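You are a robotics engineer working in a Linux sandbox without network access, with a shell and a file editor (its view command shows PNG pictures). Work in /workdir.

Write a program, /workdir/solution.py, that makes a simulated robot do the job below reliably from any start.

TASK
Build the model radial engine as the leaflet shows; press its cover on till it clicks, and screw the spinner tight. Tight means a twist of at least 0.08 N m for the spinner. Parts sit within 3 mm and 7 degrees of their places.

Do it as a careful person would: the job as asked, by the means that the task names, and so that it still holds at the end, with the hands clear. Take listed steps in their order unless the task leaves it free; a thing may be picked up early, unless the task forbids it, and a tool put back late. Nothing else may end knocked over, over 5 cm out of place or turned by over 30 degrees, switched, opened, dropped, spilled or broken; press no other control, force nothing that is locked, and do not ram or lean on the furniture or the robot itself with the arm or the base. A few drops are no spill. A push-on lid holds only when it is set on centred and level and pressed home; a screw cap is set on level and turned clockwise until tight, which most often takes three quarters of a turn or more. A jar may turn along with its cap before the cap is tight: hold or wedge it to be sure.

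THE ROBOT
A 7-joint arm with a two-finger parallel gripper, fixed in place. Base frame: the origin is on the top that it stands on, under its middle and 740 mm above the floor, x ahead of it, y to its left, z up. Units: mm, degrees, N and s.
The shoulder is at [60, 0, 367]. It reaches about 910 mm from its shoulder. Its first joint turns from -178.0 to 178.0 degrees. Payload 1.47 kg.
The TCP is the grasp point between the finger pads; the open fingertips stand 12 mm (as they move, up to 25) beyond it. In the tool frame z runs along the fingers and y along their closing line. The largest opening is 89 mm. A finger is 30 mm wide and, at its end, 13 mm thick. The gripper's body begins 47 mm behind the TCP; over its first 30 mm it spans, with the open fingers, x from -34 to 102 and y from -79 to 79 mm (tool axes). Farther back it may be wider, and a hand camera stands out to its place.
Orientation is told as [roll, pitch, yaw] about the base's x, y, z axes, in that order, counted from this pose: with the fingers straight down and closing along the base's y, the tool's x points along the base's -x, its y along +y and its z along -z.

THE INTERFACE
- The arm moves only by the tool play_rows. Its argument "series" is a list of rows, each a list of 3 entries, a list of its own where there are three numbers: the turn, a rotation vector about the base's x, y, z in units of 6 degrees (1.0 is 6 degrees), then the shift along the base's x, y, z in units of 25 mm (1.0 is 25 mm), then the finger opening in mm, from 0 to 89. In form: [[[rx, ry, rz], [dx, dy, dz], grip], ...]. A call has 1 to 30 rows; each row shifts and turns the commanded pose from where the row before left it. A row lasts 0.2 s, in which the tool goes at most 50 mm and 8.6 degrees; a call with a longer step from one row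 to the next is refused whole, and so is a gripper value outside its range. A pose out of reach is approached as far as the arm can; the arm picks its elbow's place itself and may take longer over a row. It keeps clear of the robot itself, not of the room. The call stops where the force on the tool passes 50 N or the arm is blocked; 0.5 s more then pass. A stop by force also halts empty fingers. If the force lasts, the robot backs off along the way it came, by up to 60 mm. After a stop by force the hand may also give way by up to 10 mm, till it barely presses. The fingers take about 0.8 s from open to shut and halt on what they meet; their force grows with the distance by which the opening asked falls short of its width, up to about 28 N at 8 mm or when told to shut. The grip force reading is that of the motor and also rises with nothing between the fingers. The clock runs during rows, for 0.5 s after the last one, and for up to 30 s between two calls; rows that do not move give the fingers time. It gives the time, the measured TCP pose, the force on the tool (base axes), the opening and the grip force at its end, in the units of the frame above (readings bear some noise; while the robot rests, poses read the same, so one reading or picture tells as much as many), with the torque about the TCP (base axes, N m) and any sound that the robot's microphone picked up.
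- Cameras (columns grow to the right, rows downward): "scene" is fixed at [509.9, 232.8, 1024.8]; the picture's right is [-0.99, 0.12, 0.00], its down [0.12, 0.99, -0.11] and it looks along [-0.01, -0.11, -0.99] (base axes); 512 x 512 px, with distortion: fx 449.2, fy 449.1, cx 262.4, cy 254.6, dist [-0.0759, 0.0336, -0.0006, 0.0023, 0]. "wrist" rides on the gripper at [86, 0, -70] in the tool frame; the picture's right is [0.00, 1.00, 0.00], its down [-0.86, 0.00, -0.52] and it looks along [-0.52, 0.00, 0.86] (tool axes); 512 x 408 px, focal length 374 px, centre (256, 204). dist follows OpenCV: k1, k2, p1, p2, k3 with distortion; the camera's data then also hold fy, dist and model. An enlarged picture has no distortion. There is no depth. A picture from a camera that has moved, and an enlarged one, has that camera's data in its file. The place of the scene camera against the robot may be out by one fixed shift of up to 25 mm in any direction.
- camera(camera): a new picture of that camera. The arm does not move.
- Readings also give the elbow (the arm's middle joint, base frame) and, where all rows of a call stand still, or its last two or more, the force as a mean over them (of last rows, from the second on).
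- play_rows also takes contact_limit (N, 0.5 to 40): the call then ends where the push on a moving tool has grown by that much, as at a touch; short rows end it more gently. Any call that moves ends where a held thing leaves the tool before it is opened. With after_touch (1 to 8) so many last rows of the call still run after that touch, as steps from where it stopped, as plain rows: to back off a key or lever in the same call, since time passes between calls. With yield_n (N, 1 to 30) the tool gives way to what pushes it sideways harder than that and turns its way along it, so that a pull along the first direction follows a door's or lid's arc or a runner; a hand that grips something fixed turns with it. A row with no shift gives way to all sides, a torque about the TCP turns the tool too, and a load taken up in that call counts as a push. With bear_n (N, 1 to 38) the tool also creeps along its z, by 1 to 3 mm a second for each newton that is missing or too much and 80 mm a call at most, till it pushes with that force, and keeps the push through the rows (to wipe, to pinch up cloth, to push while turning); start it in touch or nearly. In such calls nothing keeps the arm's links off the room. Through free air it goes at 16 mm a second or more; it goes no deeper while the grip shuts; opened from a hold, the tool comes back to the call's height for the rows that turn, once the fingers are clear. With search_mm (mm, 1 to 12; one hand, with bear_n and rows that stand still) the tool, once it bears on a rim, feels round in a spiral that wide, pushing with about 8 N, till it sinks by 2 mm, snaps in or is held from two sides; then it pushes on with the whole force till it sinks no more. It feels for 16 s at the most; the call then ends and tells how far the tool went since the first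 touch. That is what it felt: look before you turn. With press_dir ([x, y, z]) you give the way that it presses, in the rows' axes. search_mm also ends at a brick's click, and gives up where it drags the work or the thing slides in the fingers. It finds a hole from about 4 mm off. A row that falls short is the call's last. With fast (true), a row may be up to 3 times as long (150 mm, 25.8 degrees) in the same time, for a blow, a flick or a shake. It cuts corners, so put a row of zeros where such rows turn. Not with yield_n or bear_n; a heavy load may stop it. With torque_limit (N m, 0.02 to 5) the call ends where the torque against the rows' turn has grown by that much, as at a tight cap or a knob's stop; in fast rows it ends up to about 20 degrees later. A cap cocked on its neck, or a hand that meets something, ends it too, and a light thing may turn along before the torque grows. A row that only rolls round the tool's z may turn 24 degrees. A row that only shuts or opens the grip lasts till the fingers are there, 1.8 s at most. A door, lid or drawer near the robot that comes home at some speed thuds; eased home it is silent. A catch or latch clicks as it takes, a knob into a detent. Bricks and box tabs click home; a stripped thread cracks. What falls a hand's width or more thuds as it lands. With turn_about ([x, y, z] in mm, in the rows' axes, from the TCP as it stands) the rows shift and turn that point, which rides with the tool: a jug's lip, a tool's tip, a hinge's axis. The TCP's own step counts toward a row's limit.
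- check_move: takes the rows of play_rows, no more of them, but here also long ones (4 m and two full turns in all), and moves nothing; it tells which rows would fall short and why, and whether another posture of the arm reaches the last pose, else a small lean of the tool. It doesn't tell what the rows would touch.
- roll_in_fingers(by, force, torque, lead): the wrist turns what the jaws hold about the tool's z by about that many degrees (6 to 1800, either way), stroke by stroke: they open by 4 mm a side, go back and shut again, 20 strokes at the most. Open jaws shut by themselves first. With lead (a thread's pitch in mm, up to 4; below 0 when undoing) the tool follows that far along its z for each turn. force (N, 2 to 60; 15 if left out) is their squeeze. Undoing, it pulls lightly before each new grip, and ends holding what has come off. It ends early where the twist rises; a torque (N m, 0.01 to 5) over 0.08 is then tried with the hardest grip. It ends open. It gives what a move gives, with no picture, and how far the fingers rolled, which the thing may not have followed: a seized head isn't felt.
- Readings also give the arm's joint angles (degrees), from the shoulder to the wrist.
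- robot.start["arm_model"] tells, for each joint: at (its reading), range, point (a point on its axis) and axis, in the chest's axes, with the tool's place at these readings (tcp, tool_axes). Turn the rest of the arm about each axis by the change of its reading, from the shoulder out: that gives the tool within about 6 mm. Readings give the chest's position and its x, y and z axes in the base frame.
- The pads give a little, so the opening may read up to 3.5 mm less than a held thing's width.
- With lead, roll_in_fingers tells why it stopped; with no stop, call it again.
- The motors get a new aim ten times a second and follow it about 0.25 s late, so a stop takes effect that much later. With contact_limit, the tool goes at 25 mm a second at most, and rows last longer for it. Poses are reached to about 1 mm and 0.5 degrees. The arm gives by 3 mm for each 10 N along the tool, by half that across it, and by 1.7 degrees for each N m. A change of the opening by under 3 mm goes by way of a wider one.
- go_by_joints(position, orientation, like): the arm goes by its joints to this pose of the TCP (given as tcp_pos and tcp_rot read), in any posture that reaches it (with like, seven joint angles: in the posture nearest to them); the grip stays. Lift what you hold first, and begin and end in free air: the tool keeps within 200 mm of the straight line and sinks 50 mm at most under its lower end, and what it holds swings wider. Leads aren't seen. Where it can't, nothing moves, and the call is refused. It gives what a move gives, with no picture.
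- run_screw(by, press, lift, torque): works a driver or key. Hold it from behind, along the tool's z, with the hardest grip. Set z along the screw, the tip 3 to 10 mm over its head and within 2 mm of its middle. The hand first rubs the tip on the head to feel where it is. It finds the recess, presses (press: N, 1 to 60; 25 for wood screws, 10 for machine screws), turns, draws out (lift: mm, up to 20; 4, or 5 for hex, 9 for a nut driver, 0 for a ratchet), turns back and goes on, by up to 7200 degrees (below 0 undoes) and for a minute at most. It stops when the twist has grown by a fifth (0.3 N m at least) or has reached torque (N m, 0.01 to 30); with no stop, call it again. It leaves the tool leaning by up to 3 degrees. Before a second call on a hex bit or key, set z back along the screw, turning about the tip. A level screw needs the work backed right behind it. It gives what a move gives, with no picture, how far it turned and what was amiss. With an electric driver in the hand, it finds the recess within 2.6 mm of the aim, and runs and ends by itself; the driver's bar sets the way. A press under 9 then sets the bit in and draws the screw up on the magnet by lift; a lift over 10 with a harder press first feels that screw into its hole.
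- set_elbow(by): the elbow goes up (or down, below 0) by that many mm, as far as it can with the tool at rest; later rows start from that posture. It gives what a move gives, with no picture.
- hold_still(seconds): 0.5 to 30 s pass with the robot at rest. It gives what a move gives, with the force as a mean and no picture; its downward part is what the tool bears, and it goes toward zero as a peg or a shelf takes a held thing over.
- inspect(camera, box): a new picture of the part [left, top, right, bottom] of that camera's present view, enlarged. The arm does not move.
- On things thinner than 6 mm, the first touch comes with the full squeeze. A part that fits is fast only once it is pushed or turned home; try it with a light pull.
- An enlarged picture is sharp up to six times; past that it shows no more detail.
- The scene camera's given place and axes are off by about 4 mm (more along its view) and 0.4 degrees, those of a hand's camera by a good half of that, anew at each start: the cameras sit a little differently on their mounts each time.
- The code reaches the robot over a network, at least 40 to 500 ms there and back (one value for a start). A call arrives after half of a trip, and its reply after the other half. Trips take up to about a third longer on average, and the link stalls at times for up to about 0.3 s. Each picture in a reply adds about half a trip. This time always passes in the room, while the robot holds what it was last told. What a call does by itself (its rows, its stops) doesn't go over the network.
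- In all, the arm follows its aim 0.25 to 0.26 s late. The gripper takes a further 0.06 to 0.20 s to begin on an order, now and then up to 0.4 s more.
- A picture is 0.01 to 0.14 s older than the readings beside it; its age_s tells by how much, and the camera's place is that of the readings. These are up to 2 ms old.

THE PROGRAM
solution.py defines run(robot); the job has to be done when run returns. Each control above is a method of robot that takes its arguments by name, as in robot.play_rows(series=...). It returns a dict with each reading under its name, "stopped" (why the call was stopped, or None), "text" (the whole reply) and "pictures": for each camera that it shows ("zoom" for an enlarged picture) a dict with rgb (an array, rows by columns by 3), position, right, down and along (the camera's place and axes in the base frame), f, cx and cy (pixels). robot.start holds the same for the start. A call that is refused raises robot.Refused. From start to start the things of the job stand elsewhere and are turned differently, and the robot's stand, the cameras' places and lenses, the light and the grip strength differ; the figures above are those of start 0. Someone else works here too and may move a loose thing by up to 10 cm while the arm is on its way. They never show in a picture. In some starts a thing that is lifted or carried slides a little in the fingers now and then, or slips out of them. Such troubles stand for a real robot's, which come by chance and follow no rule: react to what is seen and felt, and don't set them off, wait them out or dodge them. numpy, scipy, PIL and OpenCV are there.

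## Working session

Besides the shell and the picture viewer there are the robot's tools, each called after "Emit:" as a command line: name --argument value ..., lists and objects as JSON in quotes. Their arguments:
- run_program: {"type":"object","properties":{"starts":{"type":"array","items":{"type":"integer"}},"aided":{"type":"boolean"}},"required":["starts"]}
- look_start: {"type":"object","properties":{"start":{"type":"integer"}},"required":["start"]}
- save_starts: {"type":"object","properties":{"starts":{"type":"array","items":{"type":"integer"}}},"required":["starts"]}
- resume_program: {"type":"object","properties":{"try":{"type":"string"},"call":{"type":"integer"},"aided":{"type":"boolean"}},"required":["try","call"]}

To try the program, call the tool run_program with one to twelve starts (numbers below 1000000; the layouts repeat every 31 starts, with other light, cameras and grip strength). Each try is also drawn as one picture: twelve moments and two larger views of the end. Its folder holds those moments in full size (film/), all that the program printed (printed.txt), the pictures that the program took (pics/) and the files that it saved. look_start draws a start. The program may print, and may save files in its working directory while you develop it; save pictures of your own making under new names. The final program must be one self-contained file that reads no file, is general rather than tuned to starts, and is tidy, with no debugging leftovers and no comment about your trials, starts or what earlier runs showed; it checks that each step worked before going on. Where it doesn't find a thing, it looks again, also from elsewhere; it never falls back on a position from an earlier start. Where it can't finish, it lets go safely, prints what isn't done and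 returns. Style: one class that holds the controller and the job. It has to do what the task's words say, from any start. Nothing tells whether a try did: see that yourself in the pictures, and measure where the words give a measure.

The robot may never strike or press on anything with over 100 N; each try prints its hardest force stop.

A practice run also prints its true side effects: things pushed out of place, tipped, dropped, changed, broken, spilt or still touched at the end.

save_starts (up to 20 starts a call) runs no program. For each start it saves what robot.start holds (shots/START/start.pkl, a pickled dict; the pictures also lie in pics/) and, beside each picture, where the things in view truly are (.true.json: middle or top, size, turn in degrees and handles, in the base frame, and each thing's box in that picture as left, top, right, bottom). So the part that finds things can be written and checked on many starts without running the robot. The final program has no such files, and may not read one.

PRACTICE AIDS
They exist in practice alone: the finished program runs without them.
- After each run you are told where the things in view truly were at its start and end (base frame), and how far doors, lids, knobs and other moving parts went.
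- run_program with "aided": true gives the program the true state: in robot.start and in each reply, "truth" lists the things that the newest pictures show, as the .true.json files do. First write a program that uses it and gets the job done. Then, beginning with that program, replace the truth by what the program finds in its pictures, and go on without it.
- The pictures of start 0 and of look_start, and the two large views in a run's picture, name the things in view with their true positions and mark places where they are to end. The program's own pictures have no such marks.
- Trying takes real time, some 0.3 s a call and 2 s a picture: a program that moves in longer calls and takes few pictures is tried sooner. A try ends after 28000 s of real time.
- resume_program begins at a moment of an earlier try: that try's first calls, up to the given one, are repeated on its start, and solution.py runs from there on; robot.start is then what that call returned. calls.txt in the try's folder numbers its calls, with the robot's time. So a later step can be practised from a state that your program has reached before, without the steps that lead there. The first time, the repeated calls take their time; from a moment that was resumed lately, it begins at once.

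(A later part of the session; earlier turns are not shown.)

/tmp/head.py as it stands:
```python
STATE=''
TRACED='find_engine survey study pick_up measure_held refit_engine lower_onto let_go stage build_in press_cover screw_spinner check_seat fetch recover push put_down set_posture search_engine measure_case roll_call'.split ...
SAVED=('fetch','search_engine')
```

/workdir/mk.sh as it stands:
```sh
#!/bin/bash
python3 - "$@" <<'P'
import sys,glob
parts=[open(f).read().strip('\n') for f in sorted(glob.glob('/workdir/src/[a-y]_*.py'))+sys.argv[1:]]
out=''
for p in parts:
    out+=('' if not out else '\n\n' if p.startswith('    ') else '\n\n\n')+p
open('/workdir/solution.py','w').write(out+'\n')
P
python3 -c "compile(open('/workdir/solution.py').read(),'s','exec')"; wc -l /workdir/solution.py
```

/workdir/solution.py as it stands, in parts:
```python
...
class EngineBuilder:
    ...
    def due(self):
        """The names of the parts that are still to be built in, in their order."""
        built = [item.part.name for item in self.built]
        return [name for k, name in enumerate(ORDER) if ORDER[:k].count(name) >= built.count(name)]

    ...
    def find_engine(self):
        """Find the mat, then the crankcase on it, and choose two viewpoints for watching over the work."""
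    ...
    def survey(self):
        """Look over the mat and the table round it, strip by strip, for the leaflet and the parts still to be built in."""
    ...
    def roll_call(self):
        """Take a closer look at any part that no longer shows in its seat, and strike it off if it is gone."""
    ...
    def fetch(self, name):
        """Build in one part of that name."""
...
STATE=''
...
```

```bash
cd /workdir && cat main1.py && cat src/m_job.py
```

```text
def main(j):
    if not STATE: j.find_engine(); j.survey()
    for name in ORDER[len(j.built):18]: j.fetch(name)
# ---------------------------------------------------------------- the job

ATTEMPTS = 30
TIGHT, PITCH = 0.12, 1.1  # the twist (N m) that the spinner is screwed to, and its thread


class EngineBuilder:
    def __init__(self, robot):
        self.robot = robot
        self.kit = build_kit()
        self.case = shape(crankcase_solids(), 2.5)
        self.arm = arm_of(robot.start)
        self.fastened = set()
        self.note(robot.start)
        self.aim, self.opening = self.hand, FULL_OPENING
        self.lens = robot.start["pictures"]["wrist"]
        self.mount = inverse(self.hand) @ camera_pose(self.lens)
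        self.camera_error = np.zeros(6)
        self.mat = self.engine = self.leaflet = self.posts = self.sights = None
        self.held = self.handled = self.refuge = None
        self.loose, self.built, self.doubted, self.surveys = [], [], [], 0
        self.tried, self.unreached = [], []

    # ---- moving

    def note(self, reply):
        self.reply, self.hand = reply, pose_of(reply["tcp_pos"], reply["tcp_rot"])
        if re.search("heard.*(snap|click)", reply["text"]) and self.handled is self.kit["cover"]:
            self.fastened.add("cover")
        return reply

    def rows_through(self, poses):
        return [[(rotvec_between(a, b) / 6).tolist(), ((b - a)[:3, 3] / 25).tolist(), float(self.opening)]
                for a, b in zip([self.aim] + poses, poses)]

    def play(self, poses, **options):
        """Run the hand through the poses; gives the reason if it was stopped on the way."""
        for first in range(0, len(poses), 30):
            batch = poses[first:first + 30]
            reply = self.note(self.robot.play_rows(series=self.rows_through(batch), **options))
            reason = reply["stopped"] or ("out of reach" in reply["text"] and "out of reach")
            self.aim = self.hand if reason else batch[-1]
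            if reason:
                return reason
        return None

    def glide(self, poses, **options):
        """A move through free air, ending at rest, where the arm's standing error is taken into account."""
        reason = self.play(poses + poses[-1:], **options)
        if reason:
            raise RuntimeError(f"the arm was stopped ({reason})")
        self.aim = nudged(self.aim, 0.75 * np.r_[(self.hand - self.aim)[:3, 3], rotvec_between(self.aim, self.hand)])

    def steer(self, goal):
        """A short move that is corrected until the hand really stands at the goal."""
        for _ in range(3):
            self.glide(line(self.aim, goal, 5))
            if distance(self.hand[:3, 3], goal[:3, 3]) < 0.8:
                break

    def carried_points(self):
        points = hand_points(round(self.opening), round(min(self.opening + 10, FULL_OPENING)))
        return points if self.held is None else np.vstack([points, apply(self.held.pose, self.held.part.rough.points)])

    def route(self, goal):
        """Up, round the base no higher than it takes to clear everything, and down to the goal."""
        start, end = polar(self.aim), polar(goal)
        end[1] = start[1] + wrap(end[1] - start[1])
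        way = np.linspace(start, end, 25)
        if distance(self.aim[:2, 3], goal[:2, 3]) > 8 or turn_between(self.aim, goal) > 8:
            hands, heights = np.array([from_polar(q) for q in way]), np.maximum(widened(self.heights(), 8), MAT_TOP + 22)
            needed = ndimage.maximum_filter1d(way[:, 2] + 25 - hand_clearance(heights, hands, self.carried_points()), 5)
            apart = np.linalg.norm(hands[:, None, :2, 3] - hands[:, :2, 3], axis=2)
            way[:, 2] = np.maximum(way[:, 2], (needed - 0.5 * apart).max(1))
        stations = np.vstack([start, way, end])
        corners = [from_polar(q) for q in stations]
        marks = np.cumsum([0] + [max(distance(a[:3, 3], b[:3, 3]) / 36, turn_between(a, b) / 7.5) + 1e-6
                                 for a, b in zip(corners, corners[1:])])
        stops = np.r_[np.linspace(0, marks[-1], int(marks[-1]) + 2)[1:], max(marks[-1] - 0.2, 0.8 * marks[-1])]
        return [from_polar([np.interp(stop, marks, column) for column in stations.T]) for stop in np.sort(stops)]

    def in_reach(self, route, then):
        chosen = [route[k] for k in np.unique(np.linspace(0, len(route) - 1, 30 - len(then)).round().astype(int))] + list(then)
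        return "fall short" not in self.robot.check_move(series=self.rows_through(chosen))["text"]

    def narrow(self):
        """Whether the elbow would meet the wall behind the leaflet if it swung out."""
        return apply(inverse(self.engine), SHOULDER)[0] + ELBOW_SWING + ELBOW_RADIUS > WALL_X

    def strain(self, hands):
        """The arm's strain, which is infinite also where the elbow may swing into the wall or the hand has failed to go."""
        barred = self.narrow() & (unfolding(hands) < FOLDED) | resembles(hands, self.unreached, 40)
        return np.where(barred, np.inf, strain(hands))

    def elbow_room(self, poses):
        """How far the elbow would stay from the wall on the way through the poses."""
        path = apply(inverse(self.engine), elbow_path(self.arm, self.reply["joint angles"], poses))
        return WALL_X - ELBOW_RADIUS - path[:, 0].max()

    def travel(self, goal, then=()):
        """Go to a goal from which the arm can also go on to the poses in then; false if it is out of reach."""
        twist = max(abs(self.reply["joint angles"][2]), abs(self.reply["joint angles"][4]))
        route = self.route(goal)
        if self.narrow() and unfolding(np.array([*route, *then])).min() < min(FOLDED, unfolding(self.aim)) - 6:
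            return False
        cramped = self.elbow_room([*route, *then]) < 60
        if cramped or (twist > 65 and self.held is None) or not self.in_reach(route, then):
            if twist < 12 and not cramped:
                return False
            self.set_posture(goal)
            route = self.route(goal)
            if self.elbow_room([*route, *then]) < 25 or not self.in_reach(route, then):
                return False
        self.glide(route)
        return True

    def set_posture(self, goal):
        """Go by the joints to a place high over the goal, so that the elbow ends up on top and the wrist untwisted."""
        def high_over(pose):
            radius, bearing, *_, spin = polar(pose)
            return np.array([np.clip(radius, 360, 520), bearing, 340, 0, 0, spin])

        self.play(line(self.aim, shift(Z * np.clip(260 - self.aim[2, 3], 0, 70)) @ self.aim, 30))
        self.glide(line(self.aim, from_polar(high_over(self.aim)), 30))
        place = high_over(goal)
        pose = from_polar(place)
        orientation = Rotation.from_matrix((pose @ FINGERS_DOWN)[:3, :3]).as_euler("xyz", degrees=True)
        self.note(self.robot.go_by_joints(position=pose[:3, 3].tolist(), orientation=orientation.tolist(),
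                                          like=[place[1], -10, 0, 125, 0, 55, 180 - place[5]]))
        self.aim = pose

    # ---- what is where

    def due(self):
        """The names of the parts that are still to be built in, in their order."""
        built = [item.part.name for item in self.built]
        return [name for k, name in enumerate(ORDER) if ORDER[:k].count(name) >= built.count(name)]

    def assembly(self, without=None):
        """The engine as far as it is built, as (pose, shape) pairs."""
        parts = [(self.engine @ item.pose, item.part.model) for item in self.built if item is not without]
        return [(self.engine, self.case)] + parts

    def fixtures(self):
        return self.assembly() + [(self.mat, FRAME), (self.leaflet, LEAFLET)]

    def heights(self, without=None):
        loose = [(item.pose, item.part.model) for item in self.loose if item is not without]
        return height_map([(self.mat, MAT), (self.mat, RAILS), (self.mat, WALL)] + self.fixtures() + loose)

    def room(self, item=None):
        """Height maps with and without a loose part, widened by some margins."""
        return Record(all=margin_maps(self.heights()), rest=margin_maps(self.heights(item)), strain=self.strain, seating={})

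    # ---- looking

    def photo(self, box, others=()):
        """An enlarged picture from the hand's camera; the fingers and the (pose, shape) pairs in others may hide things."""
        picture = self.robot.inspect(camera="wrist", box=[int(v) for v in box])["pictures"]["zoom"]
        return screened(make_view(picture, self.camera_error, finger_faces(self.hand, self.reply["width"])), others)

    def close_up(self, centre, radius, others=()):
        """An enlarged picture of the ball round centre."""
        local = apply(inverse(self.hand @ self.mount), centre)
        size = np.array(self.lens["rgb"].shape[1::-1])
        middle = local[:2] / local[2] * self.lens["f"] + (self.lens["cx"], self.lens["cy"])
        span = size * np.clip(2 * radius * self.lens["f"] / local[2] / size[1], 1 / 6, 1)
        corner = np.clip(middle - span / 2, 0, size - span)
        return self.photo(np.r_[corner, corner + span], others)

    def sighting(self, target, way, slant, reach, above=10.0):
        """The hand's pose with the camera at reach from target, on its side toward the heading way,
        slant degrees off the vertical; the target shows that many degrees above the picture's middle."""
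        ray = self.mount[:3, :3] @ apply(turn(X * above), Z)
        pitch = np.degrees(np.arctan2(-ray[0], ray[2])) - slant
        hand = turn(Z * (way + 180)) @ turn(Y * pitch) @ FINGERS_DOWN
        return shift(target - apply(hand, self.mount[:3, 3] + ray * reach)) @ hand

    def measure_case(self, frame, attempt):
        """Find the crankcase near the mat's frame, and with it the hand camera's place on its mount; gives the match."""
        centre = apply(frame, Z * CASE_TOP)
        bearing = heading(centre - SHOULDER) + (0, 15, -15)[attempt]
        view = self.close_up(centre, 125 + 35 * attempt)
        guesses = [frame @ turn(Z * (quarter + off)) for quarter in range(0, 360, 90) for off in range(-6, 7, 3)]
        poses = search(self.case, guesses, [view], centre, 50 + 30 * attempt, 1.5)
        self.engine, _ = best_of(fit(self.case, pose, [view], prior=(pose, UPRIGHT)) for pose in poses)
        self.mat, self.leaflet = self.engine, self.engine @ shift(200, 0, -MAT_TOP)
        centre, pictures = apply(self.engine, Z * CASE_TOP), [view.picture]
        for way, slant, reach in ((-100, 30, 200), (-30, 40, 170), (30, 10, 190), (100, 30, 220)):
            if self.travel(self.sighting(centre, bearing + way, slant, reach)):
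                pictures.append(self.close_up(centre, 68).picture)
        pose, error = rough_mounting(self.case, self.engine, centre, pictures)
        self.engine, self.camera_error, match = calibrate(self.case, pose, error, pictures)
        self.mat = self.engine
        return match

    def find_engine(self):
        """Find the mat, then the crankcase on it, and choose two viewpoints for watching over the work."""
        size = self.robot.start["pictures"]["scene"]["rgb"].shape[1::-1]
        views = [make_view(self.robot.inspect(camera="scene", box=[0, 0, *size])["pictures"]["zoom"])]
        for attempt in range(3):
            frame = find_mat(views)
            overhead = self.sighting(apply(frame, Z * CASE_TOP), heading(frame[:3, 3] - SHOULDER), 5, 330 + 50 * attempt)
            self.set_posture(overhead)
            self.glide(line(self.aim, overhead, 30))
            views.append(make_view(self.robot.camera(camera="wrist")["pictures"]["wrist"]))
            if self.measure_case(frame, attempt) > 0.3:
                centre = apply(self.engine, Z * 50)
                self.posts = [self.sighting(centre, heading(centre - SHOULDER) + way, 22, 290, 6) for way in (-60, 60)]
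                self.sights = self.look_at_engine()[0]
                return
        raise RuntimeError("the crankcase is not found")

    def look_at_engine(self, centre=None, radius=0):
        """Pictures of the whole engine from its two viewpoints, and enlarged ones of the ball round centre."""
        wholes, details, self.opening = [None, None], [], FULL_OPENING
        for k in np.argsort([turn_between(self.aim, post) for post in self.posts]):
            if not self.travel(self.posts[k]):
                raise RuntimeError("the engine's viewpoint is out of reach")
            wholes[k] = self.close_up(apply(self.engine, Z * 50), 105)
            details += [self.close_up(centre, radius, self.assembly())] if radius else []
        self.refit_engine(wholes)
        for view in wholes:
            view.engine = self.engine
        return wholes, details

    def survey(self):
        """Look over the mat and the table round it, strip by strip, for the leaflet and the parts still to be built in."""
        along = self.mat[:3, 1] * np.sign(self.mat[:3, 1] @ (self.mat[:3, 3] - SHOULDER))
        across, further = ((25, 0), (25, 0), (-40, 45), (90, -30))[self.surveys % 4]
        views, self.opening, self.surveys = [], FULL_OPENING, self.surveys + 1
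        for strip, slant in ((-1, 20), (0, 3), (1, -5)):
            target = apply(self.mat, X * across) + along * (255 * strip + further)
            self.travel(self.sighting(target, heading(along), slant, 440))
            views += [self.photo((left, 0, left + 351, 280)) for left in (0, 161)]
        plan = make_plan(views, self.mat)
        if (leaflet := find_leaflet(plan, self.mat)) is not None:
            self.leaflet = leaflet
        due = self.due()
        wanted = [(part, due.count(name)) for name, part in self.kit.items() if name in due]
        found = find_parts(views, plan, self.mat, self.fixtures() + [(np.eye(4), STAND)], wanted, self.doubted)
        for item in self.loose:
            if (sum(other.part is item.part for other in found) < due.count(item.part.name)
                    and all(distance(item.middle, other.middle) > 15 for other in found)):
                item.studied = False
                found.append(item)
        self.loose = found

    def forget(self, item):
        self.loose = [other for other in self.loose if other is not item]

    def viewpoints(self, target, reach):
        """Two hand poses from which the camera sees target from well apart."""
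        heights, points, bearing = widened(self.heights(), 8), self.carried_points(), heading(target - SHOULDER)
        options = []
        for way, slant, above in itertools.product(range(-150, 151, 30), (-40, -25, -10, 5, 20, 35, 48, 60), (10, -3)):
            hand = self.sighting(target, bearing + way, slant, reach, above)
            ray = unit(apply(hand, self.mount[:3, 3]) - target)
            cost = strain(hand) + (slant / 50) ** 2 + 0.2 * (above < 0) + 10 * (unfolding(hand) < FOLDED)
            if (cost < np.inf and hand_clearance(heights, hand, points) > 25
                    and clearance(heights, target + ray * np.arange(35, reach, 4)[:, None], True) > 0):
< truncated lines 266-416 >
... views = joined([(np.eye(4), self.case)] + cover), [screened(view, covering) for view in views]
        belief = UPRIGHT + np.diag([2, 2, 0, 0, 0, 2])
        pose, match = fit(rigid, self.engine, views, FINE, (self.engine, belief))
        if match < 0.22 and len(views) > 1:
            guesses = [self.engine @ turn(Z * yaw) for yaw in range(-6, 7, 2)]
            whole = joined([(np.eye(4), self.case)] + [(item.pose, item.part.rough) for item in self.built])
            poses = search(whole, guesses, views, apply(pose, Z * 40), 20, 1.0, 2)
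            fits = [fit(rigid, guess, views, prior=(guess, belief)) for guess in poses]
            pose, match = best_of([(pose, 1.2 * match)] + fits)
        self.engine = pose
        if distance(pose[:3, 3], self.mat[:3, 3]) > 4:
            self.mat = pose

    def shortfall(self, target):
        return (self.hand @ self.held.pose)[2, 3] - target[2, 3]

    def lower_onto(self, target, entry, slack=2.0):
        """Lower the held part, slowly where it enters (at that height) and arrives. Where it is held up, press lightly and
        move the way it is pushed; if it rests on a ledge, lift it and try again beside. Gives how far it stopped short."""
        aside, stalls, held_up = np.zeros(3), 0, False

        def hand(short):
            return shift(aside + Z * short) @ target @ inverse(self.held.pose)

        for _ in range(24):
            before = self.shortfall(target)
            on_ledge = before > 5
            if held_up:
                self.play(([hand(before + 1.5)] * 2 if stalls and on_ledge else []) + [hand(before - 2.3)] * 3)
                force = np.array(self.reply.get("mean force", self.reply["ft_force"]))
                push = force * (1, 1, 0) * (np.linalg.norm(force[:2]) > 0.8)
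                held_up = force[2] > 2.5 or self.shortfall(target) < 3
                stalls = stalls + 1 if held_up and self.shortfall(target) > before - 0.8 else 0
                aside += 0.17 * push
                if stalls and on_ledge:
                    aside += 0.6 * (unit(push) if push.any() else level(137.5 * stalls))
            else:
                poses = [self.aim]
                for short, step in ((entry - target[2, 3] - 8, 1.5), (3, 3), (-0.8, 1.5)):
                    if -1 < short < (poses[-1] @ self.held.pose)[2, 3] - target[2, 3]:
                        poses += line(poses[-1], hand(short), step)
                self.play(poses[1:], contact_limit=6)
                held_up = True
            if self.shortfall(target) < (slack if stalls else 0.9) or stalls > (5 if on_ledge else 3) or not self.holding():
                break
        return self.shortfall(target)

    def let_go(self):
        """Open the fingers and take them straight up, clear of the part."""
        self.play([self.hand])
        self.set_fingers(self.held.width + RELEASE, 2)
        self.held = self.refuge = None
        free, clear = (shift(Z * rise) @ self.aim for rise in (12, max(45, MAT_TOP + SHAFT_TOP + 32 - self.aim[2, 3])))
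        self.play(line(self.aim, free, 4) + line(free, clear, 15))

    def carry(self, above, berth):
        """Take the held part to the pose above its berth."""
        grasp = inverse(self.held.pose)
        if not self.travel(above @ grasp, [berth @ grasp]):
            self.unreached.append(berth @ grasp)
            raise RuntimeError(f"the place for the {self.held.part.name} is out of reach")

    def stage(self, plan):
        """Set the held part down on the mat, to take it anew."""
        part, berth = self.held.part, plan.berth
        self.carry(shift(Z * 20) @ berth, berth)
        self.measure_held()
        self.lower_onto(berth, berth[2, 3] + 8, 10)
        self.let_go()
        self.loose.append(Record(part=part, pose=plan.settled, middle=apply(plan.settled, part.middle), studied=False))

    def build_in(self, berth):
        """Take the held part to its seat, push it home and let go."""
        part, seat = self.held.part, inverse(self.engine) @ berth
        entry = MAT_TOP + ENTRY_HEIGHT.get(part.name, SHAFT_TOP)

        def above(gap):
            return shift(Z * (entry + gap - berth[2, 3])) @ self.engine @ seat @ inverse(self.held.pose)

        self.carry(above(9) @ self.held.pose, berth)
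        for attempt in range(6):
            self.refuge = above(9)
            slid, seated = self.measure_held(), berth @ inverse(self.held.pose)
            if slid and (strain(seated) == np.inf or hand_clearance(self.heights(), seated, self.carried_points()[:600]) < -1):
                raise RuntimeError(f"the {part.name} has slid in the fingers")
            self.refit_engine([self.close_up(apply(self.engine, Z * 60), 62)])
            aside = shift(level(90 * attempt) * 0.8 * (attempt > 1))
            self.steer(aside @ above(4))
            short = self.lower_onto(aside @ self.engine @ seat, entry)
            if short < (9 if part.name in ("cover", "spinner") else 3) and (part.name != "cover" or self.press_cover()):
                break
            self.glide(line(self.aim, above(9), 4))
        else:
            raise RuntimeError(f"the {part.name} does not go in")
        if part.name == "spinner":
            self.screw_spinner()
        self.let_go()
        self.check_seat(part, shift(Z * (SEAT_HEIGHT[part.name] - seat[2, 3])) @ seat)

    def press_cover(self):
        """Press the cover home, harder and harder; true when it has clicked."""
        for _ in range(14):
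            self.play([shift(-Z * 1.2) @ self.aim])
            if self.reply["ft_force"][2] > (12 if "cover" in self.fastened else 38):
                break
        return "cover" in self.fastened

    def roll(self, degrees):
        """Turn the spinner on its thread; gives how far the fingers rolled."""
        torque, lead = (TIGHT, PITCH) if degrees > 0 else (2.5 * TIGHT, -PITCH)
        self.note(self.robot.roll_in_fingers(by=degrees, force=15, torque=torque, lead=lead))
        self.aim = self.hand
        return abs(self.reply.get("fingers rolled", degrees))

    def screw_spinner(self):
        """Take the spinner along its axis and turn it until it is tight; undo it if it binds too early."""
        height = (self.hand @ self.held.pose)[2, 3] + 2.5 + fingertip(self.held.width)
        coaxial = shift(*self.engine[:2, 3], height) @ turn(Z * (heading(self.hand[:3, 1]) - 90)) @ FINGERS_DOWN
        if distance(coaxial[:2, 3], self.hand[:2, 3]) > 1.2 or angle(self.hand[:3, 2], -Z) > 1.5:
            self.play([self.hand])
            self.set_fingers(self.held.width + 10, 2)
            self.glide(line(self.aim, shift(Z * 8) @ self.aim, 4) + line(shift(Z * 8) @ self.aim, shift(Z * 8) @ coaxial, 4))
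            self.steer(coaxial)
        self.refuge, rolled = shift(Z * 40) @ self.hand, 0
        for _ in range(5):
            rolled += self.roll(720)
            if "rose to the torque" in self.reply["text"] and rolled > 400:
                self.fastened.add("spinner")
                return
            if "rose to the torque" in self.reply["text"]:
                break
        self.roll(-min(rolled + 180, 1800))
        self.set_fingers(self.held.width + 10, 2)
        raise RuntimeError("the spinner is not tight")

    def accept(self, part, pose, wholes):
        """Count a part that was seen in that pose as built in if it sits in a free seat, or is fast already."""
        seats = self.seats(part)
        seat = min(seats.poses[seats.costs == 0], key=lambda seat: np.abs(apply(seat - pose, 30 * np.eye(3))).sum())
        sits = (distance(apply(pose, part.middle), apply(seat, part.middle)) < 2.4 and angle(pose[:3, 2], Z) < 5.5
                and (not part.period or angle(pose[:3, 0], seat[:3, 0]) < 5.5))
        if part.name != self.due()[0] or not (part.name in self.fastened if part.name in ("cover", "spinner") else sits):
            return False
        if part.name == "cover":
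            seat = seat @ turn(Z * heading((inverse(seat) @ pose)[:3, 0]))
        self.built.append(Record(part=part, pose=inverse(self.engine) @ seat))
        self.sights, self.handled = wholes, None
        return True

    def check_seat(self, part, seat):
        """Look at a part that was just let go in the engine."""
        wholes, views = self.look_at_engine(apply(self.engine @ seat, part.middle), part.radius + 12)
        guesses = [shift(Z * rise) @ self.engine @ seat for rise in (0, 3, 6, 9)]
        guesses += [guesses[0] @ turn(Z * yaw) for yaw in (-18, -12, -6, 6, 12, 18) if part.period in (120, 180)]
        belief = np.diag([3, 3, 0.1, 0.3, 0.3, 0.05])
        pose, match = best_of(fit(part.model, guess, views, prior=(guess, belief)) for guess in guesses)
        if not ((match > 0.6 * part.match or part.name in self.fastened) and self.accept(part, pose, wholes)):
            raise RuntimeError(f"the {part.name} does not sit in its place")

    def roll_call(self):
        """Take a closer look at any part that no longer shows in its seat, and strike it off if it is gone."""
        for item in self.built[:-1]:
            pose, views = self.engine @ item.pose, [screened(view, self.assembly(item)) for view in self.sights]
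            match = fit(item.part.model, pose, views, FINE, (pose, np.diag([3, 3, 3, 1, 1, 1])))[1]
            if 0 < match < 0.65 * item.part.match and item.part.name not in self.fastened:
                self.built = [other for other in self.built if other is not item]
                try:
                    self.check_seat(item.part, item.pose)
                except RuntimeError as trouble:
                    print(f"{trouble}; looking for it")
                    self.survey()

    # ---- the order of work

    def options(self, part):
        """Loose parts, each with a way to plan for it: any on the engine, then those of that kind, then their neighbours."""
        for item in self.loose:
            if distance(item.middle[:2], self.engine[:2, 3]) < 70:
                yield item, plans_for if item.part is part else staging_plans
        items = [item for item in self.loose if item.part is part]
        items.sort(key=lambda item: (item.pose[2, 2] < 0.9, abs(polar(item.pose)[0] - 480)))
        for planner in (plans_for, skewed_plans, push_plans):
            yield from ((item, planner) for item in items)
        for item in items:
            near = [other for other in self.loose if 0 < distance(other.middle, item.middle) < 90 + other.part.radius]
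            near.sort(key=lambda other: distance(other.middle, item.middle))
            yield from ((other, staging_plans) for other in near[:3])

    def reach_for(self, part):
        """Measure a loose part, plan for it and go to it."""
        for item, planner in self.options(part):
            if not item.studied and not self.study(item):
                self.doubted.append(item.middle)
                self.forget(item)
                raise RuntimeError(f"the {item.part.name} is not where it was")
            plans = planner(item.part, item.pose, self.seats(item.part), self.room(item), self.mat)
            fresh = (plan for plan in plans if not resembles(plan.pick.hand, self.tried, 7))
            for plan in itertools.islice(fresh, 6):
                pick, self.opening = plan.pick, plan.pick.opening
                self.tried.append(pick.hand)
                raised = shift(Z * pick.lift) @ pick.hand
                if self.travel(pick.hover, [pick.hand, raised, *line(raised, pick.hover, 20)]):
                    return item, plan
        self.tried, self.unreached = [], []
        raise RuntimeError(f"no {part.name} can be taken")

    def put_down(self):
        """Set the held part down on the mat, however it sits in the fingers."""
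        part, room = self.held.part, self.room()
        pick = Record(grasp=inverse(self.held.pose), width=self.held.width, cost=0.0)
        plans = set_downs(part, pick, lyings_of(part, self.hand @ self.held.pose, room, self.mat), room)
        plan = min(plans, key=lambda plan: plan.cost, default=None)
        if plan is None:
            raise RuntimeError(f"there is no room to put the {part.name} down")
        self.stage(plan)

    def free_hand(self):
        """Back off from where the hand is at work, and put down whatever is still between the fingers."""
        if self.refuge is not None:
            self.play(line(self.aim, self.refuge, 6))
            self.refuge = None
        if self.held is not None and self.reply["width"] > self.opening + 3:
            self.held.width = self.reply["width"]
            self.put_down()
            return True
        self.held = None
        return False

    def recover(self):
        """After a step that failed: free the hand, or else look at everything anew."""
        if not self.free_hand():
            self.survey()
            if self.handled is not None:
                self.search_engine(self.handled)

    def step(self, part):
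        """One move toward building in a part: a push, a change of grasp on the mat, or the way to its seat."""
        item, plan = self.reach_for(part)
        if plan.action == "push":
            self.push(item, plan)
            return
        self.pick_up(item, plan.pick)
        if plan.action == "seat":
            self.build_in(plan.berth)
        else:
            self.stage(plan)

    def fetch(self, name):
        """Build in one part of that name."""
        self.tried, self.unreached, failed, count = [], [], False, len(self.built)
        for _ in range(ATTEMPTS):
            try:
                if failed:
                    self.recover()
                else:
                    self.step(self.kit[name])
                failed = False
            except Exception as trouble:
                print(f"{trouble}; trying again")
                failed = True
            if len(self.built) > count:
                return
        raise RuntimeError(f"the {name} could not be built in")

    def give_up(self, trouble):
        """Say what is left undone, let go of anything held and take the hand clear."""
        print(f"Stopped: {trouble}. Not built in: {', '.join(self.due())}.")
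        try:
            self.free_hand()
        except (RuntimeError, self.robot.Refused):
            if self.held is not None:
                self.play(line(self.aim, shift(-Z * self.aim[2, 3]) @ self.aim, 3), contact_limit=4)
                self.let_go()
        self.play(line(self.aim, shift(Z * np.clip(220 - self.aim[2, 3], 0, 120)) @ self.aim, 10), contact_limit=6)

    def build(self):
        try:
            self.find_engine()
            self.survey()
            while self.due():
                self.roll_call()
                self.fetch(self.due()[0])
            print("The engine is built, its cover has clicked and its spinner is tight.")
        except (RuntimeError, self.robot.Refused) as trouble:
            self.give_up(trouble)


def run(robot):
    EngineBuilder(robot).build()
```

```bash
cd /workdir && cat > main1.py <<'E'
def main(j):
    if not STATE: j.find_engine(); j.survey()
    while j.due():
        j.roll_call(); j.fetch(j.due()[0])
E
cat mkd.py; cat dbg.py | head -150; python3 mkd.py main1.py; wc solution.py; python3 -c "import solution"
```

```text
"""mkd.py main_file [state.pkl]: debug build"""
import sys,base64,subprocess
st=base64.b64encode(open(sys.argv[2],'rb').read()).decode() if len(sys.argv)>2 else ''
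open('/tmp/head.py','w').write(f"STATE={st!r}\nTRACED='find_engine survey study pick_up measure_held refit_engine lower_onto let_go stage build_in press_cover screw_spinner check_seat fetch recover push put_down set_posture search_engine measure_case roll_call'.split()\nSAVED=('fetch','search_engine')\n")
subprocess.run(['/workdir/mk.sh','/tmp/head.py',sys.argv[1],'/workdir/dbg.py'])
import time, pickle, base64, traceback, sys
np.set_printoptions(precision=2,suppress=True,linewidth=170)
LOG=open('log.txt','w'); D=Record(calls=0,n=0,job=None,depth=0,t=0.0,fits=[])
def log(*a): print(f'[{D.calls:4d} {D.t:6.1f}]','  '*D.depth,*a,file=LOG,flush=True)
def ps(p): return f"{p[:3,3]} yaw {heading(p[:3,0]):.1f} tilt {angle(p[:3,2],Z):.1f}"
class Proxy:
    def __init__(s,r): s.r=r; s.start=r.start; s.Refused=r.Refused
    def __getattr__(s,name):
        f=getattr(s.r,name)
        def call(**k):
            D.calls+=1; r=f(**k); D.t=r.get('t') or D.t
            extra={a:b for a,b in k.items() if a!='series'}
            txt=[l for l in r['text'].split('\n') if l and not l.startswith(('t:','tcp_','ft_force','wrist_torque','width','gripper_force','joint angles','elbow','chest','joints allow'))]
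            if name=='check_move' and 'short' in r['text']: log('check',r['text'][:200])
            if name not in('inspect','check_move','camera') and (sys._getframe(3).f_code.co_name=='pick_up' and sys._getframe(2).f_code.co_name=='set_fingers' or sys._getframe(2).f_code.co_name in('lower_onto','press_cover','screw_spinner','push','roll') or (extra and extra!={'contact_limit':6}) or r['stopped'] or 'heard' in r['text'] or D.verbose):
                log(name,len(k.get('series',[])),extra if name!='go_by_joints' else '','|',(r['stopped'] or '')[:40],'p',r['tcp_pos'],'F',r['ft_force'],'w',r['width'],' '.join(t for t in txt if not t.startswith('stopped in'))[:300])
            return r
        return call
D.verbose=False
def overlay(label,model,pose,view):
    im=view.rgb[:,:,::-1].copy()
    i=outline(model,apply(inverse(pose),view.eye)); P=apply(pose,model.points[i])
    if view.hiding is not None and len(P): P=P[~hidden(view.eye,P,view.hiding)]
    for u,v in project(view,P):
        if abs(u)<2000 and abs(v)<2000: cv2.circle(im,(int(u*16),int(v*16)),10,(0,255,255),-1,cv2.LINE_AA,4)
    cv2.putText(im,f'{D.calls} {label}',(4,16),0,0.55,(255,255,0),2)
    cv2.imwrite(f'ov{D.calls:04d}_{D.n%10}_{label.split()[0]}.jpg',im,[1,88]); D.n+=1
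_fit,_likeliest,_lumps,_agreement=fit,likeliest,lumps,agreement
def fit(model,pose,views,*a,**k):
    out=_fit(model,pose,views,*a,**k); who=sys._getframe(1); name=who.f_code.co_name
    if name=='<genexpr>': name=who.f_back.f_code.co_name
    if name in ('measure_held','check_seat'): D.fits.append((model,out,views,pose))
    elif name in ('go_in','refit_engine'):
        log('fit',name,len(views),'d',(out[0]-pose)[:3,3],rotvec_between(pose,out[0]),f'm {out[1]:.2f}')
        if len(views)<3: overlay(f'{name} {out[1]:.2f}',model,out[0],views[-1])
    return out
def likeliest(part,fits,views,mat):
    out=_likeliest(part,fits,views,mat); who=sys._getframe(1)
    if 'self' in who.f_locals:
        place=who.f_locals['item'].middle; second='fits' in who.f_locals
        if second and out[0] is fits[0][0]: log('tumbled: same'); return out
        log('locate' if not second else 'NOTE tumbled',part.name,ps(out[0]),f'm {out[1]:.2f} off',apply(out[0],part.middle)-place,'sunk',round(sunk(part,out[0],mat),2),'green',round(mat_share(part.model,out[0],views[0]),2))
        pickle.dump(dict(name=part.name,place=place,args=(mat,),views=[(v.picture,v.hiding[:48]) for v in views],err=D.job.camera_error,out=out),open(f'study{D.calls:04d}.pkl','wb'))
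        for v in views: overlay(f'study {out[1]:.2f}',part.model,out[0],v)
    return out
def lumps(part,views,changes,heights):
    out=_lumps(part,views,changes,heights); log('NOTE lumps',part.name,[apply(inverse(D.job.engine),p).round() for p in out],[int(c.sum()) for c in changes])
    pickle.dump(dict(name=part.name,state=pack(D.job),now=[(v.picture,v.engine) for v in views]),open(f'lump{D.calls:04d}.pkl','wb'))
    cv2.imwrite(f'ov{D.calls:04d}_changes.jpg',np.vstack([np.hstack([np.where((cv2.morphologyEx(c,cv2.MORPH_GRADIENT,np.ones((2,2)))>0)[...,None],np.uint8([0,255,255]),v.rgb[:,:,::-1]),b.rgb[:,:,::-1]]) for v,c,b in zip(views,changes,D.job.sights)]))
    return out
_accept=EngineBuilder.accept
def accept(self,part,pose,wholes):
    L=sys._getframe(1).f_locals; seats=self.seats(part); seat=min(seats.poses[seats.costs == 0], key=lambda seat: np.abs(apply(seat - pose, 30 * np.eye(3))).sum())
    ok=_accept(self,part,pose,wholes)
    log('SEAT' if 'agreed' not in L else 'NOTE stranded',ps(inverse(seat)@pose),[round(L['match'],2)],ok,round(L.get('agreed',0),2))
    for v in L['views']: overlay(f'seat {L["match"]:.2f}',part.model,pose,v)
    D.fits.clear(); return ok
EngineBuilder.accept=accept
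_tumbled=tumbled_fits
def tumbled_fits(part,place,views,span):
    out=_tumbled(part,place,views,span)
    if sys._getframe(1).f_code.co_name=='search_engine':
        pickle.dump(dict(name=part.name,place=place,span=span,views=[v.picture for v in views],hands=[v.hiding[:48] for v in views],fits=out),open(f'tumb{D.calls:04d}.pkl','wb'))
        p,m=max(out,key=lambda e:e[1]); log('best tumbled',ps(p),round(m,2)); overlay(f'tumb {m:.2f}',part.model,p,views[0])
    return out
_travel=EngineBuilder.travel
def travel(self,goal,then=()):
    ok=_travel(self,goal,then); room=WALL_X-75-apply(inverse(self.engine),self.reply['elbow'])[0]
    if room<45: log('NOTE elbow room',round(room),np.round(self.reply['joint angles']))
    return ok
EngineBuilder.travel=travel
def logged(f):
    def g(part,pose,*a,**k):
        t=time.time()
        for p in f(part,pose,*a,**k):
            if p.action=='push': log('plan',part.name,'DRAG',p.step,polar(p.pick.hand).round())
            else: log('plan',f.__name__[:4],part.name,p.action,f'cost {p.cost:.1f} ({p.pick.cost:.1f}) w{p.pick.width} o{p.pick.opening-p.pick.width:.0f}',polar(p.pick.hand).round(),polar(p.berth@p.pick.grasp).round(),'tcp',p.pick.grasp[:3,3].round(1),f't{time.time()-t:.1f}')
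            yield p
        log('NOTE no more',f.__name__,part.name,ps(pose),f't{time.time()-t:.1f}')
    return g
plans_for,skewed_plans,push_plans=map(logged,(plans_for,skewed_plans,push_plans))
def pack(j):
    s={k:v for k,v in vars(j).items() if k not in ('robot','kit','case','reply','hand','loose','built','held','lens','sights','handled','glide','options','go_in')}
    s['lens']={**j.lens,'rgb':j.lens['rgb'].shape}
    one=lambda i:{k:(v.name if k=='part' else v) for k,v in vars(i).items() if k not in('views','pick')}
    sights=[({**v.picture,'rgb':cv2.imencode('.jpg',v.rgb,[1,97])[1].tobytes()},v.engine) for v in j.sights or []]
    return dict(s=s,loose=[one(i) for i in j.loose],built=[one(i) for i in j.built],held=j.held and one(j.held),calls=D.calls,sights=sights,handled=j.handled and j.handled.name)
def unpack(robot,st):
    j=EngineBuilder.__new__(EngineBuilder); j.robot=robot; j.kit=build_kit(); j.case=shape(crankcase_solids(),2.5)
    vars(j).update(st['s']); j.lens['rgb']=np.zeros(j.lens['rgb'],np.uint8); j.handled=j.kit.get(st['handled']); j.note(robot.start)
    one=lambda d:Record(**{**d,'part':j.kit[d['part']],'studied':False,'middle':apply(d['pose'],j.kit[d['part']].middle)})
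    j.loose=[one(d) for d in st['loose']]; j.built=[one(d) for d in st['built']]; j.held=st['held'] and one(st['held']); D.calls=st['calls']
    j.sights=[Record(**vars(make_view({**p,'rgb':cv2.imdecode(np.frombuffer(p['rgb'],np.uint8),1)},j.camera_error)),engine=e) for p,e in st['sights']]
    return j
def traced(name,save=False):
    f=getattr(EngineBuilder,name)
    def g(self,*a,**k):
        if save: pickle.dump(pack(self),open(f'state{D.calls:04d}.pkl','wb'))
        log('>',name,*[x if isinstance(x,(str,int,float)) else x.part.name if hasattr(x,'part') else getattr(x,'name','') for x in a]); D.depth+=1
        try: r=f(self,*a,**k)
        except Exception as e: log('!!',name,repr(e),'w',self.reply['width'],self.reply['tcp_pos']); raise
        finally: D.depth-=1
        if isinstance(r,(float,bool,np.floating,np.bool_,str)) and (name!='measure_held' or r): log('<' if name!='measure_held' else 'NOTE slid',name,r)
        if name=='survey':
            log('; '.join(f'{i.part.name[:5]} {i.pose[0,3]:.0f},{i.pose[1,3]:.0f} t{angle(i.pose[:3,2],Z):.0f} m{getattr(i,'match',0)*100:.0f}' for i in self.loose))
        if name=='pick_up': log('picked w',self.reply['width'],np.round(self.reply['joint angles']).astype(int))
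        if name=='find_engine': log(ps(self.engine),self.camera_error)
        if name=='measure_held' and D.fits:
            m,o,v,p=D.fits[0]; q=self.hand@self.held.pose; log('hfit',(q-p)[:3,3],rotvec_between(p,q),round(o[1],2),[round(evidence(m,e[1][0],v)) for e in D.fits])
            overlay(f'held {o[1]:.2f}',m,q,v[0]); D.fits.clear()
        if 0: log('held w',self.reply['width'],self.reply['gripper_force'],ps(self.hand@self.held.pose))
        return r
    setattr(EngineBuilder,name,g)
for n in TRACED:
    if hasattr(EngineBuilder,n): traced(n,n in SAVED)
def run(robot):
    t=time.time(); robot=Proxy(robot)
    D.t=robot.start['t']
    j=D.job=unpack(robot,pickle.loads(base64.b64decode(STATE))) if STATE else EngineBuilder(robot)
    try: main(j)
    except Exception: log(traceback.format_exc()); print(traceback.format_exc()[-150:])
    print('built',len(j.built),'robot t',D.t,'real',round(time.time()-t),'calls',D.calls)
2067 /workdir/solution.py
  2067  13897 116074 solution.py
```

```bash
cd /workdir && sed -n 262,420p src/m_job.py
```

```text
                options.append(Record(cost=cost, hand=hand, ray=ray))
        if len(options) < 2:
            raise RuntimeError("there is no clear view")

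        def joint_cost(pair):
            a, b = pair
            return a.cost + b.cost + turn_between(a.hand, b.hand) / 150 + max(30 - angle(a.ray, b.ray), 0) / 4

        pair = min(itertools.combinations(sorted(options, key=lambda option: option.cost)[:40], 2), key=joint_cost)
        return sorted((option.hand for option in pair), key=lambda hand: turn_between(self.aim, hand))

    def look_round(self, centre, radius):
        """Enlarged pictures of a place from two sides."""
        views, self.opening = [], FULL_OPENING
        for hand in self.viewpoints(centre, max(185, 3.2 * radius)):
            if self.travel(hand):
                views.append(self.close_up(centre, radius + 14, self.assembly()))
        if not views:
            raise RuntimeError("no view is in reach")
        return views

    def study(self, item):
        """Measure a loose part; false if it is not there."""
        part = item.part
        item.views = self.look_round(item.middle, part.radius)
        yaw = heading(item.pose[:3, 0]) if part.name in ("cylinder", "propeller") else None
        pose, match = likeliest(part, lying_fits(part, item.middle, item.views, self.mat, yaw, 15, 3), item.views, self.mat)
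        if match < 1.3 * part.match or self.handled is part:
            fits = [(pose, match + 0.03)] + tumbled_fits(part, item.middle, item.views, 18)
            pose, match = likeliest(part, fits, item.views, self.mat)
            match -= 0.03 * (pose is fits[0][0])
        doubts = sum(distance(item.middle, place) < 14 for place in self.doubted)
        item.studied = match > part.match * 0.85 ** min(doubts, 2) and mat_share(part.model, pose, item.views[0]) < 0.3
        if item.studied:
            item.pose = shift(Z * np.clip(sunk(part, pose, self.mat), 0, 1.5)) @ pose
            item.middle = apply(item.pose, part.middle)
        return item.studied

    def search_engine(self, part):
        """Look for a part that has come to lie on the engine, where that has changed since the last step."""
        wholes, heights = self.look_at_engine()[0], height_map([(self.mat, MAT), (self.mat, FRAME)] + self.assembly())
        changes, support = [changed(now, before) for now, before in zip(wholes, self.sights)], widened(heights, 2)
        for place in lumps(part, wholes, changes, heights):
            views = self.look_round(place, part.radius + 6)
            fits = [(pose, match, agreement(part, pose, wholes, changes, self.assembly()))
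                    for pose, match in tumbled_fits(part, place, views, max(12, part.radius / 3))
                    if clearance(support, apply(pose, part.model.points)) < 2.5 and mat_share(part.model, pose, views[0]) < 0.3]
            pose, match, agreed = max(fits, key=lambda entry: entry[1] + 0.4 * entry[2], default=(None, 0, 0))
            if match > 0.85 * part.match and agreed > 0.5:
                middle = apply(pose, part.middle)
                self.loose = [item for item in self.loose if distance(item.middle, middle) > 15]
                if not self.accept(part, pose, wholes):
                    self.loose.append(Record(part=part, pose=pose, middle=middle, views=views, studied=True))
                return

    # ---- handling

    def set_fingers(self, opening, rows=1):
        self.opening = float(np.clip(opening, 0, FULL_OPENING))
        self.play([self.aim] * rows)

    def seats(self, part):
        """Poses (with a cost) in which a part may be let go in the engine."""
        cover = next((item.pose for item in self.built if item.part.name == "cover"), np.eye(4))
        if part.name == "cylinder":
            places = [turn(Z * 360 * k / 7) @ shift(50.6, 0, SEAT_HEIGHT[part.name]) for k in range(7)]
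        elif part.name == "small gear":
            places = [shift(apply(cover, level(120 * k) * PIN_CIRCLE) * (1, 1, 0) + Z * COVER_TOP) for k in range(3)]
        else:
            places = [shift(Z * SEAT_HEIGHT[part.name]) @ turn(Z * 90 * (part.period == 180))]
        taken = [item.pose[:3, 3] for item in self.built if item.part is part]
        places = [place for place in places if all(distance(place[:3, 3], other) > 8 for other in taken)]
        drops = (0, 3, 6, 9, 11) if part.name == "large gear" else (0,)
        poses, costs = zip(*[(self.engine @ place @ shift(Z * drop) @ spin, drop / 20)
                             for place in places for spin in part.turns for drop in drops])
        return Record(poses=np.array(poses), costs=np.array(costs))

    def go_in(self, item, pick):
        """From the place where it waits, take the hand in to the part; gives the pose that it aimed at."""
        part, self.refuge, item.studied = item.part, pick.hover, False
        view = self.close_up(item.middle, part.radius + 10, self.assembly())
        match = fit(part.model, item.pose, [view], (0.6, 0.3, 0.15), (item.pose, np.diag([1, 1, 30, 3, 3, 0.3])))[1]
        if match < 0.13 and pick.grasp is not None:
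            raise RuntimeError(f"the {part.name} is not where it was")
        seen = fit(part.model, item.pose, item.views + [view], (0.4, 0.2, 0.15), (item.pose, np.diag([0, 0, 0, 1, 1, 1])))[0]
        hand = seen @ inverse(item.pose) @ pick.hand
        self.glide(line(self.aim, hand @ shift(-Z * 22), 5), contact_limit=6)
        near = hand @ shift(-Z * 6)
        stopped = self.play(line(self.aim, near, 4) + line(near, hand, 2) + [hand], contact_limit=6)
        if stopped and distance(self.hand[:3, 3], hand[:3, 3]) > 2.5:
            raise RuntimeError(f"the fingers met something at the {part.name}")
        if stopped:
            self.play([shift(Z * 0.7) @ self.hand])
        return hand

    def pick_up(self, item, pick):
        """Go in round the part, close and lift."""
        hand = self.go_in(item, pick)
        self.set_fingers(pick.width - 10, 2)
        if not -4.5 < self.reply["width"] - pick.width < 3:
            self.set_fingers(pick.opening, 2)
            raise RuntimeError(f"the fingers missed the {item.part.name}")
        slide = apply(inverse(self.hand), hand[:3, 3]) * (1, 0, 1)
        self.held, self.handled = Record(part=item.part, pose=shift(slide) @ inverse(pick.grasp), width=pick.width), item.part
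        self.forget(item)
        raised = shift(Z * pick.lift) @ hand
        self.glide(line(self.aim, raised, 4) + line(raised, pick.hover, 12))
        self.refuge = None

    def push(self, item, plan):
        """Set the shut fingers down behind a part and push it along."""
        start = self.go_in(item, plan.pick)
        self.play(line(self.aim, shift(plan.step) @ start, 4), contact_limit=4)
        moved_by = shift((self.hand - start)[:3, 3] * (1, 1, 0))
        item.pose, item.middle, self.refuge = moved_by @ item.pose, apply(moved_by, item.middle), None
        free = shift(-unit(plan.step) * 4) @ moved_by
        self.glide(line(self.aim, free @ start, 4) + line(free @ start, free @ plan.pick.hover, 8))

    def holding(self):
        return -4.5 < self.reply["width"] - self.held.width < 3

    def measure_held(self):
        """Find from a picture how the part sits in the fingers; true if it has slid."""
        held = self.held
        if not self.holding():
            raise RuntimeError(f"the {held.part.name} is not in the fingers")
        expected = self.hand @ held.pose
        view = self.close_up(apply(expected, held.part.middle), held.part.radius + 6, self.assembly())
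        lever = apply(self.hand, Z * (fingertip(held.width) - 5)) - expected[:3, 3]
        to_pads = np.kron(np.eye(2), self.hand[:3, :3].T) @ np.block([[np.eye(3), np.radians(np.cross(np.eye(3), lever).T)],
                                                                      [np.zeros((3, 3)), np.eye(3)]])
        stiff, slack, rolling = (to_pads.T @ np.diag(belief) @ to_pads for belief in
                                 ((1, 3, 100, 30, 30, 1), (0.2, 3, 0.5, 3, 0.05, 1), (0.5, 3, 10, 0.1, 3, 1)))
        trials = [(expected, FINE, stiff), (expected, (2.5, 1.5) + FINE, slack)]
        if held.part.period in (120, 180) and distance(expected[:2, 3], self.hand[:2, 3]) < 25:
            trials += [(expected @ turn(Z * yaw), FINE, slack) for yaw in (-12, -8, -4, 4, 8, 12)]
        if held.part.name == "cylinder" and held.width < 22:
            trials += [(expected @ turn(X * roll, Z * 10), FINE, rolling) for roll in (-14, -7, 7, 14)]
        poses = [fit(held.part.model, guess, [view], sigmas, (guess, belief))[0] for guess, sigmas, belief in trials]
        pose = max(poses, key=lambda pose: evidence(held.part.model, pose, [view]) * (1.12 if pose is poses[0] else 1))
        held.pose = inverse(self.hand) @ pose
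        slide = distance(apply(pose, held.part.middle), apply(expected, held.part.middle))
        return slide > 2.5 or angle(pose[:3, 2], expected[:3, 2]) > 5

    def refit_engine(self, views):
        """The crankcase has some play in its frame, and the mat may slide: measure where it stands now."""
        cover = [(item.pose, item.part.model) for item in self.built if item.part.name == "cover"]
        covering = [(self.engine @ item.pose, item.part.model) for item in self.built if item.part.name != "cover"]
        if self.held is not None:
            covering.append((self.hand @ self.held.pose, self.held.part.model))
        rigid, views = joined([(np.eye(4), self.case)] + cover), [screened(view, covering) for view in views]
        belief = UPRIGHT + np.diag([2, 2, 0, 0, 0, 2])
        pose, match = fit(rigid, self.engine, views, FINE, (self.engine, belief))
        if match < 0.22 and len(views) > 1:
            guesses = [self.engine @ turn(Z * yaw) for yaw in range(-6, 7, 2)]
            whole = joined([(np.eye(4), self.case)] + [(item.pose, item.part.rough) for item in self.built])
            poses = search(whole, guesses, views, apply(pose, Z * 40), 20, 1.0, 2)
            fits = [fit(rigid, guess, views, prior=(guess, belief)) for guess in poses]
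            pose, match = best_of([(pose, 1.2 * match)] + fits)
```

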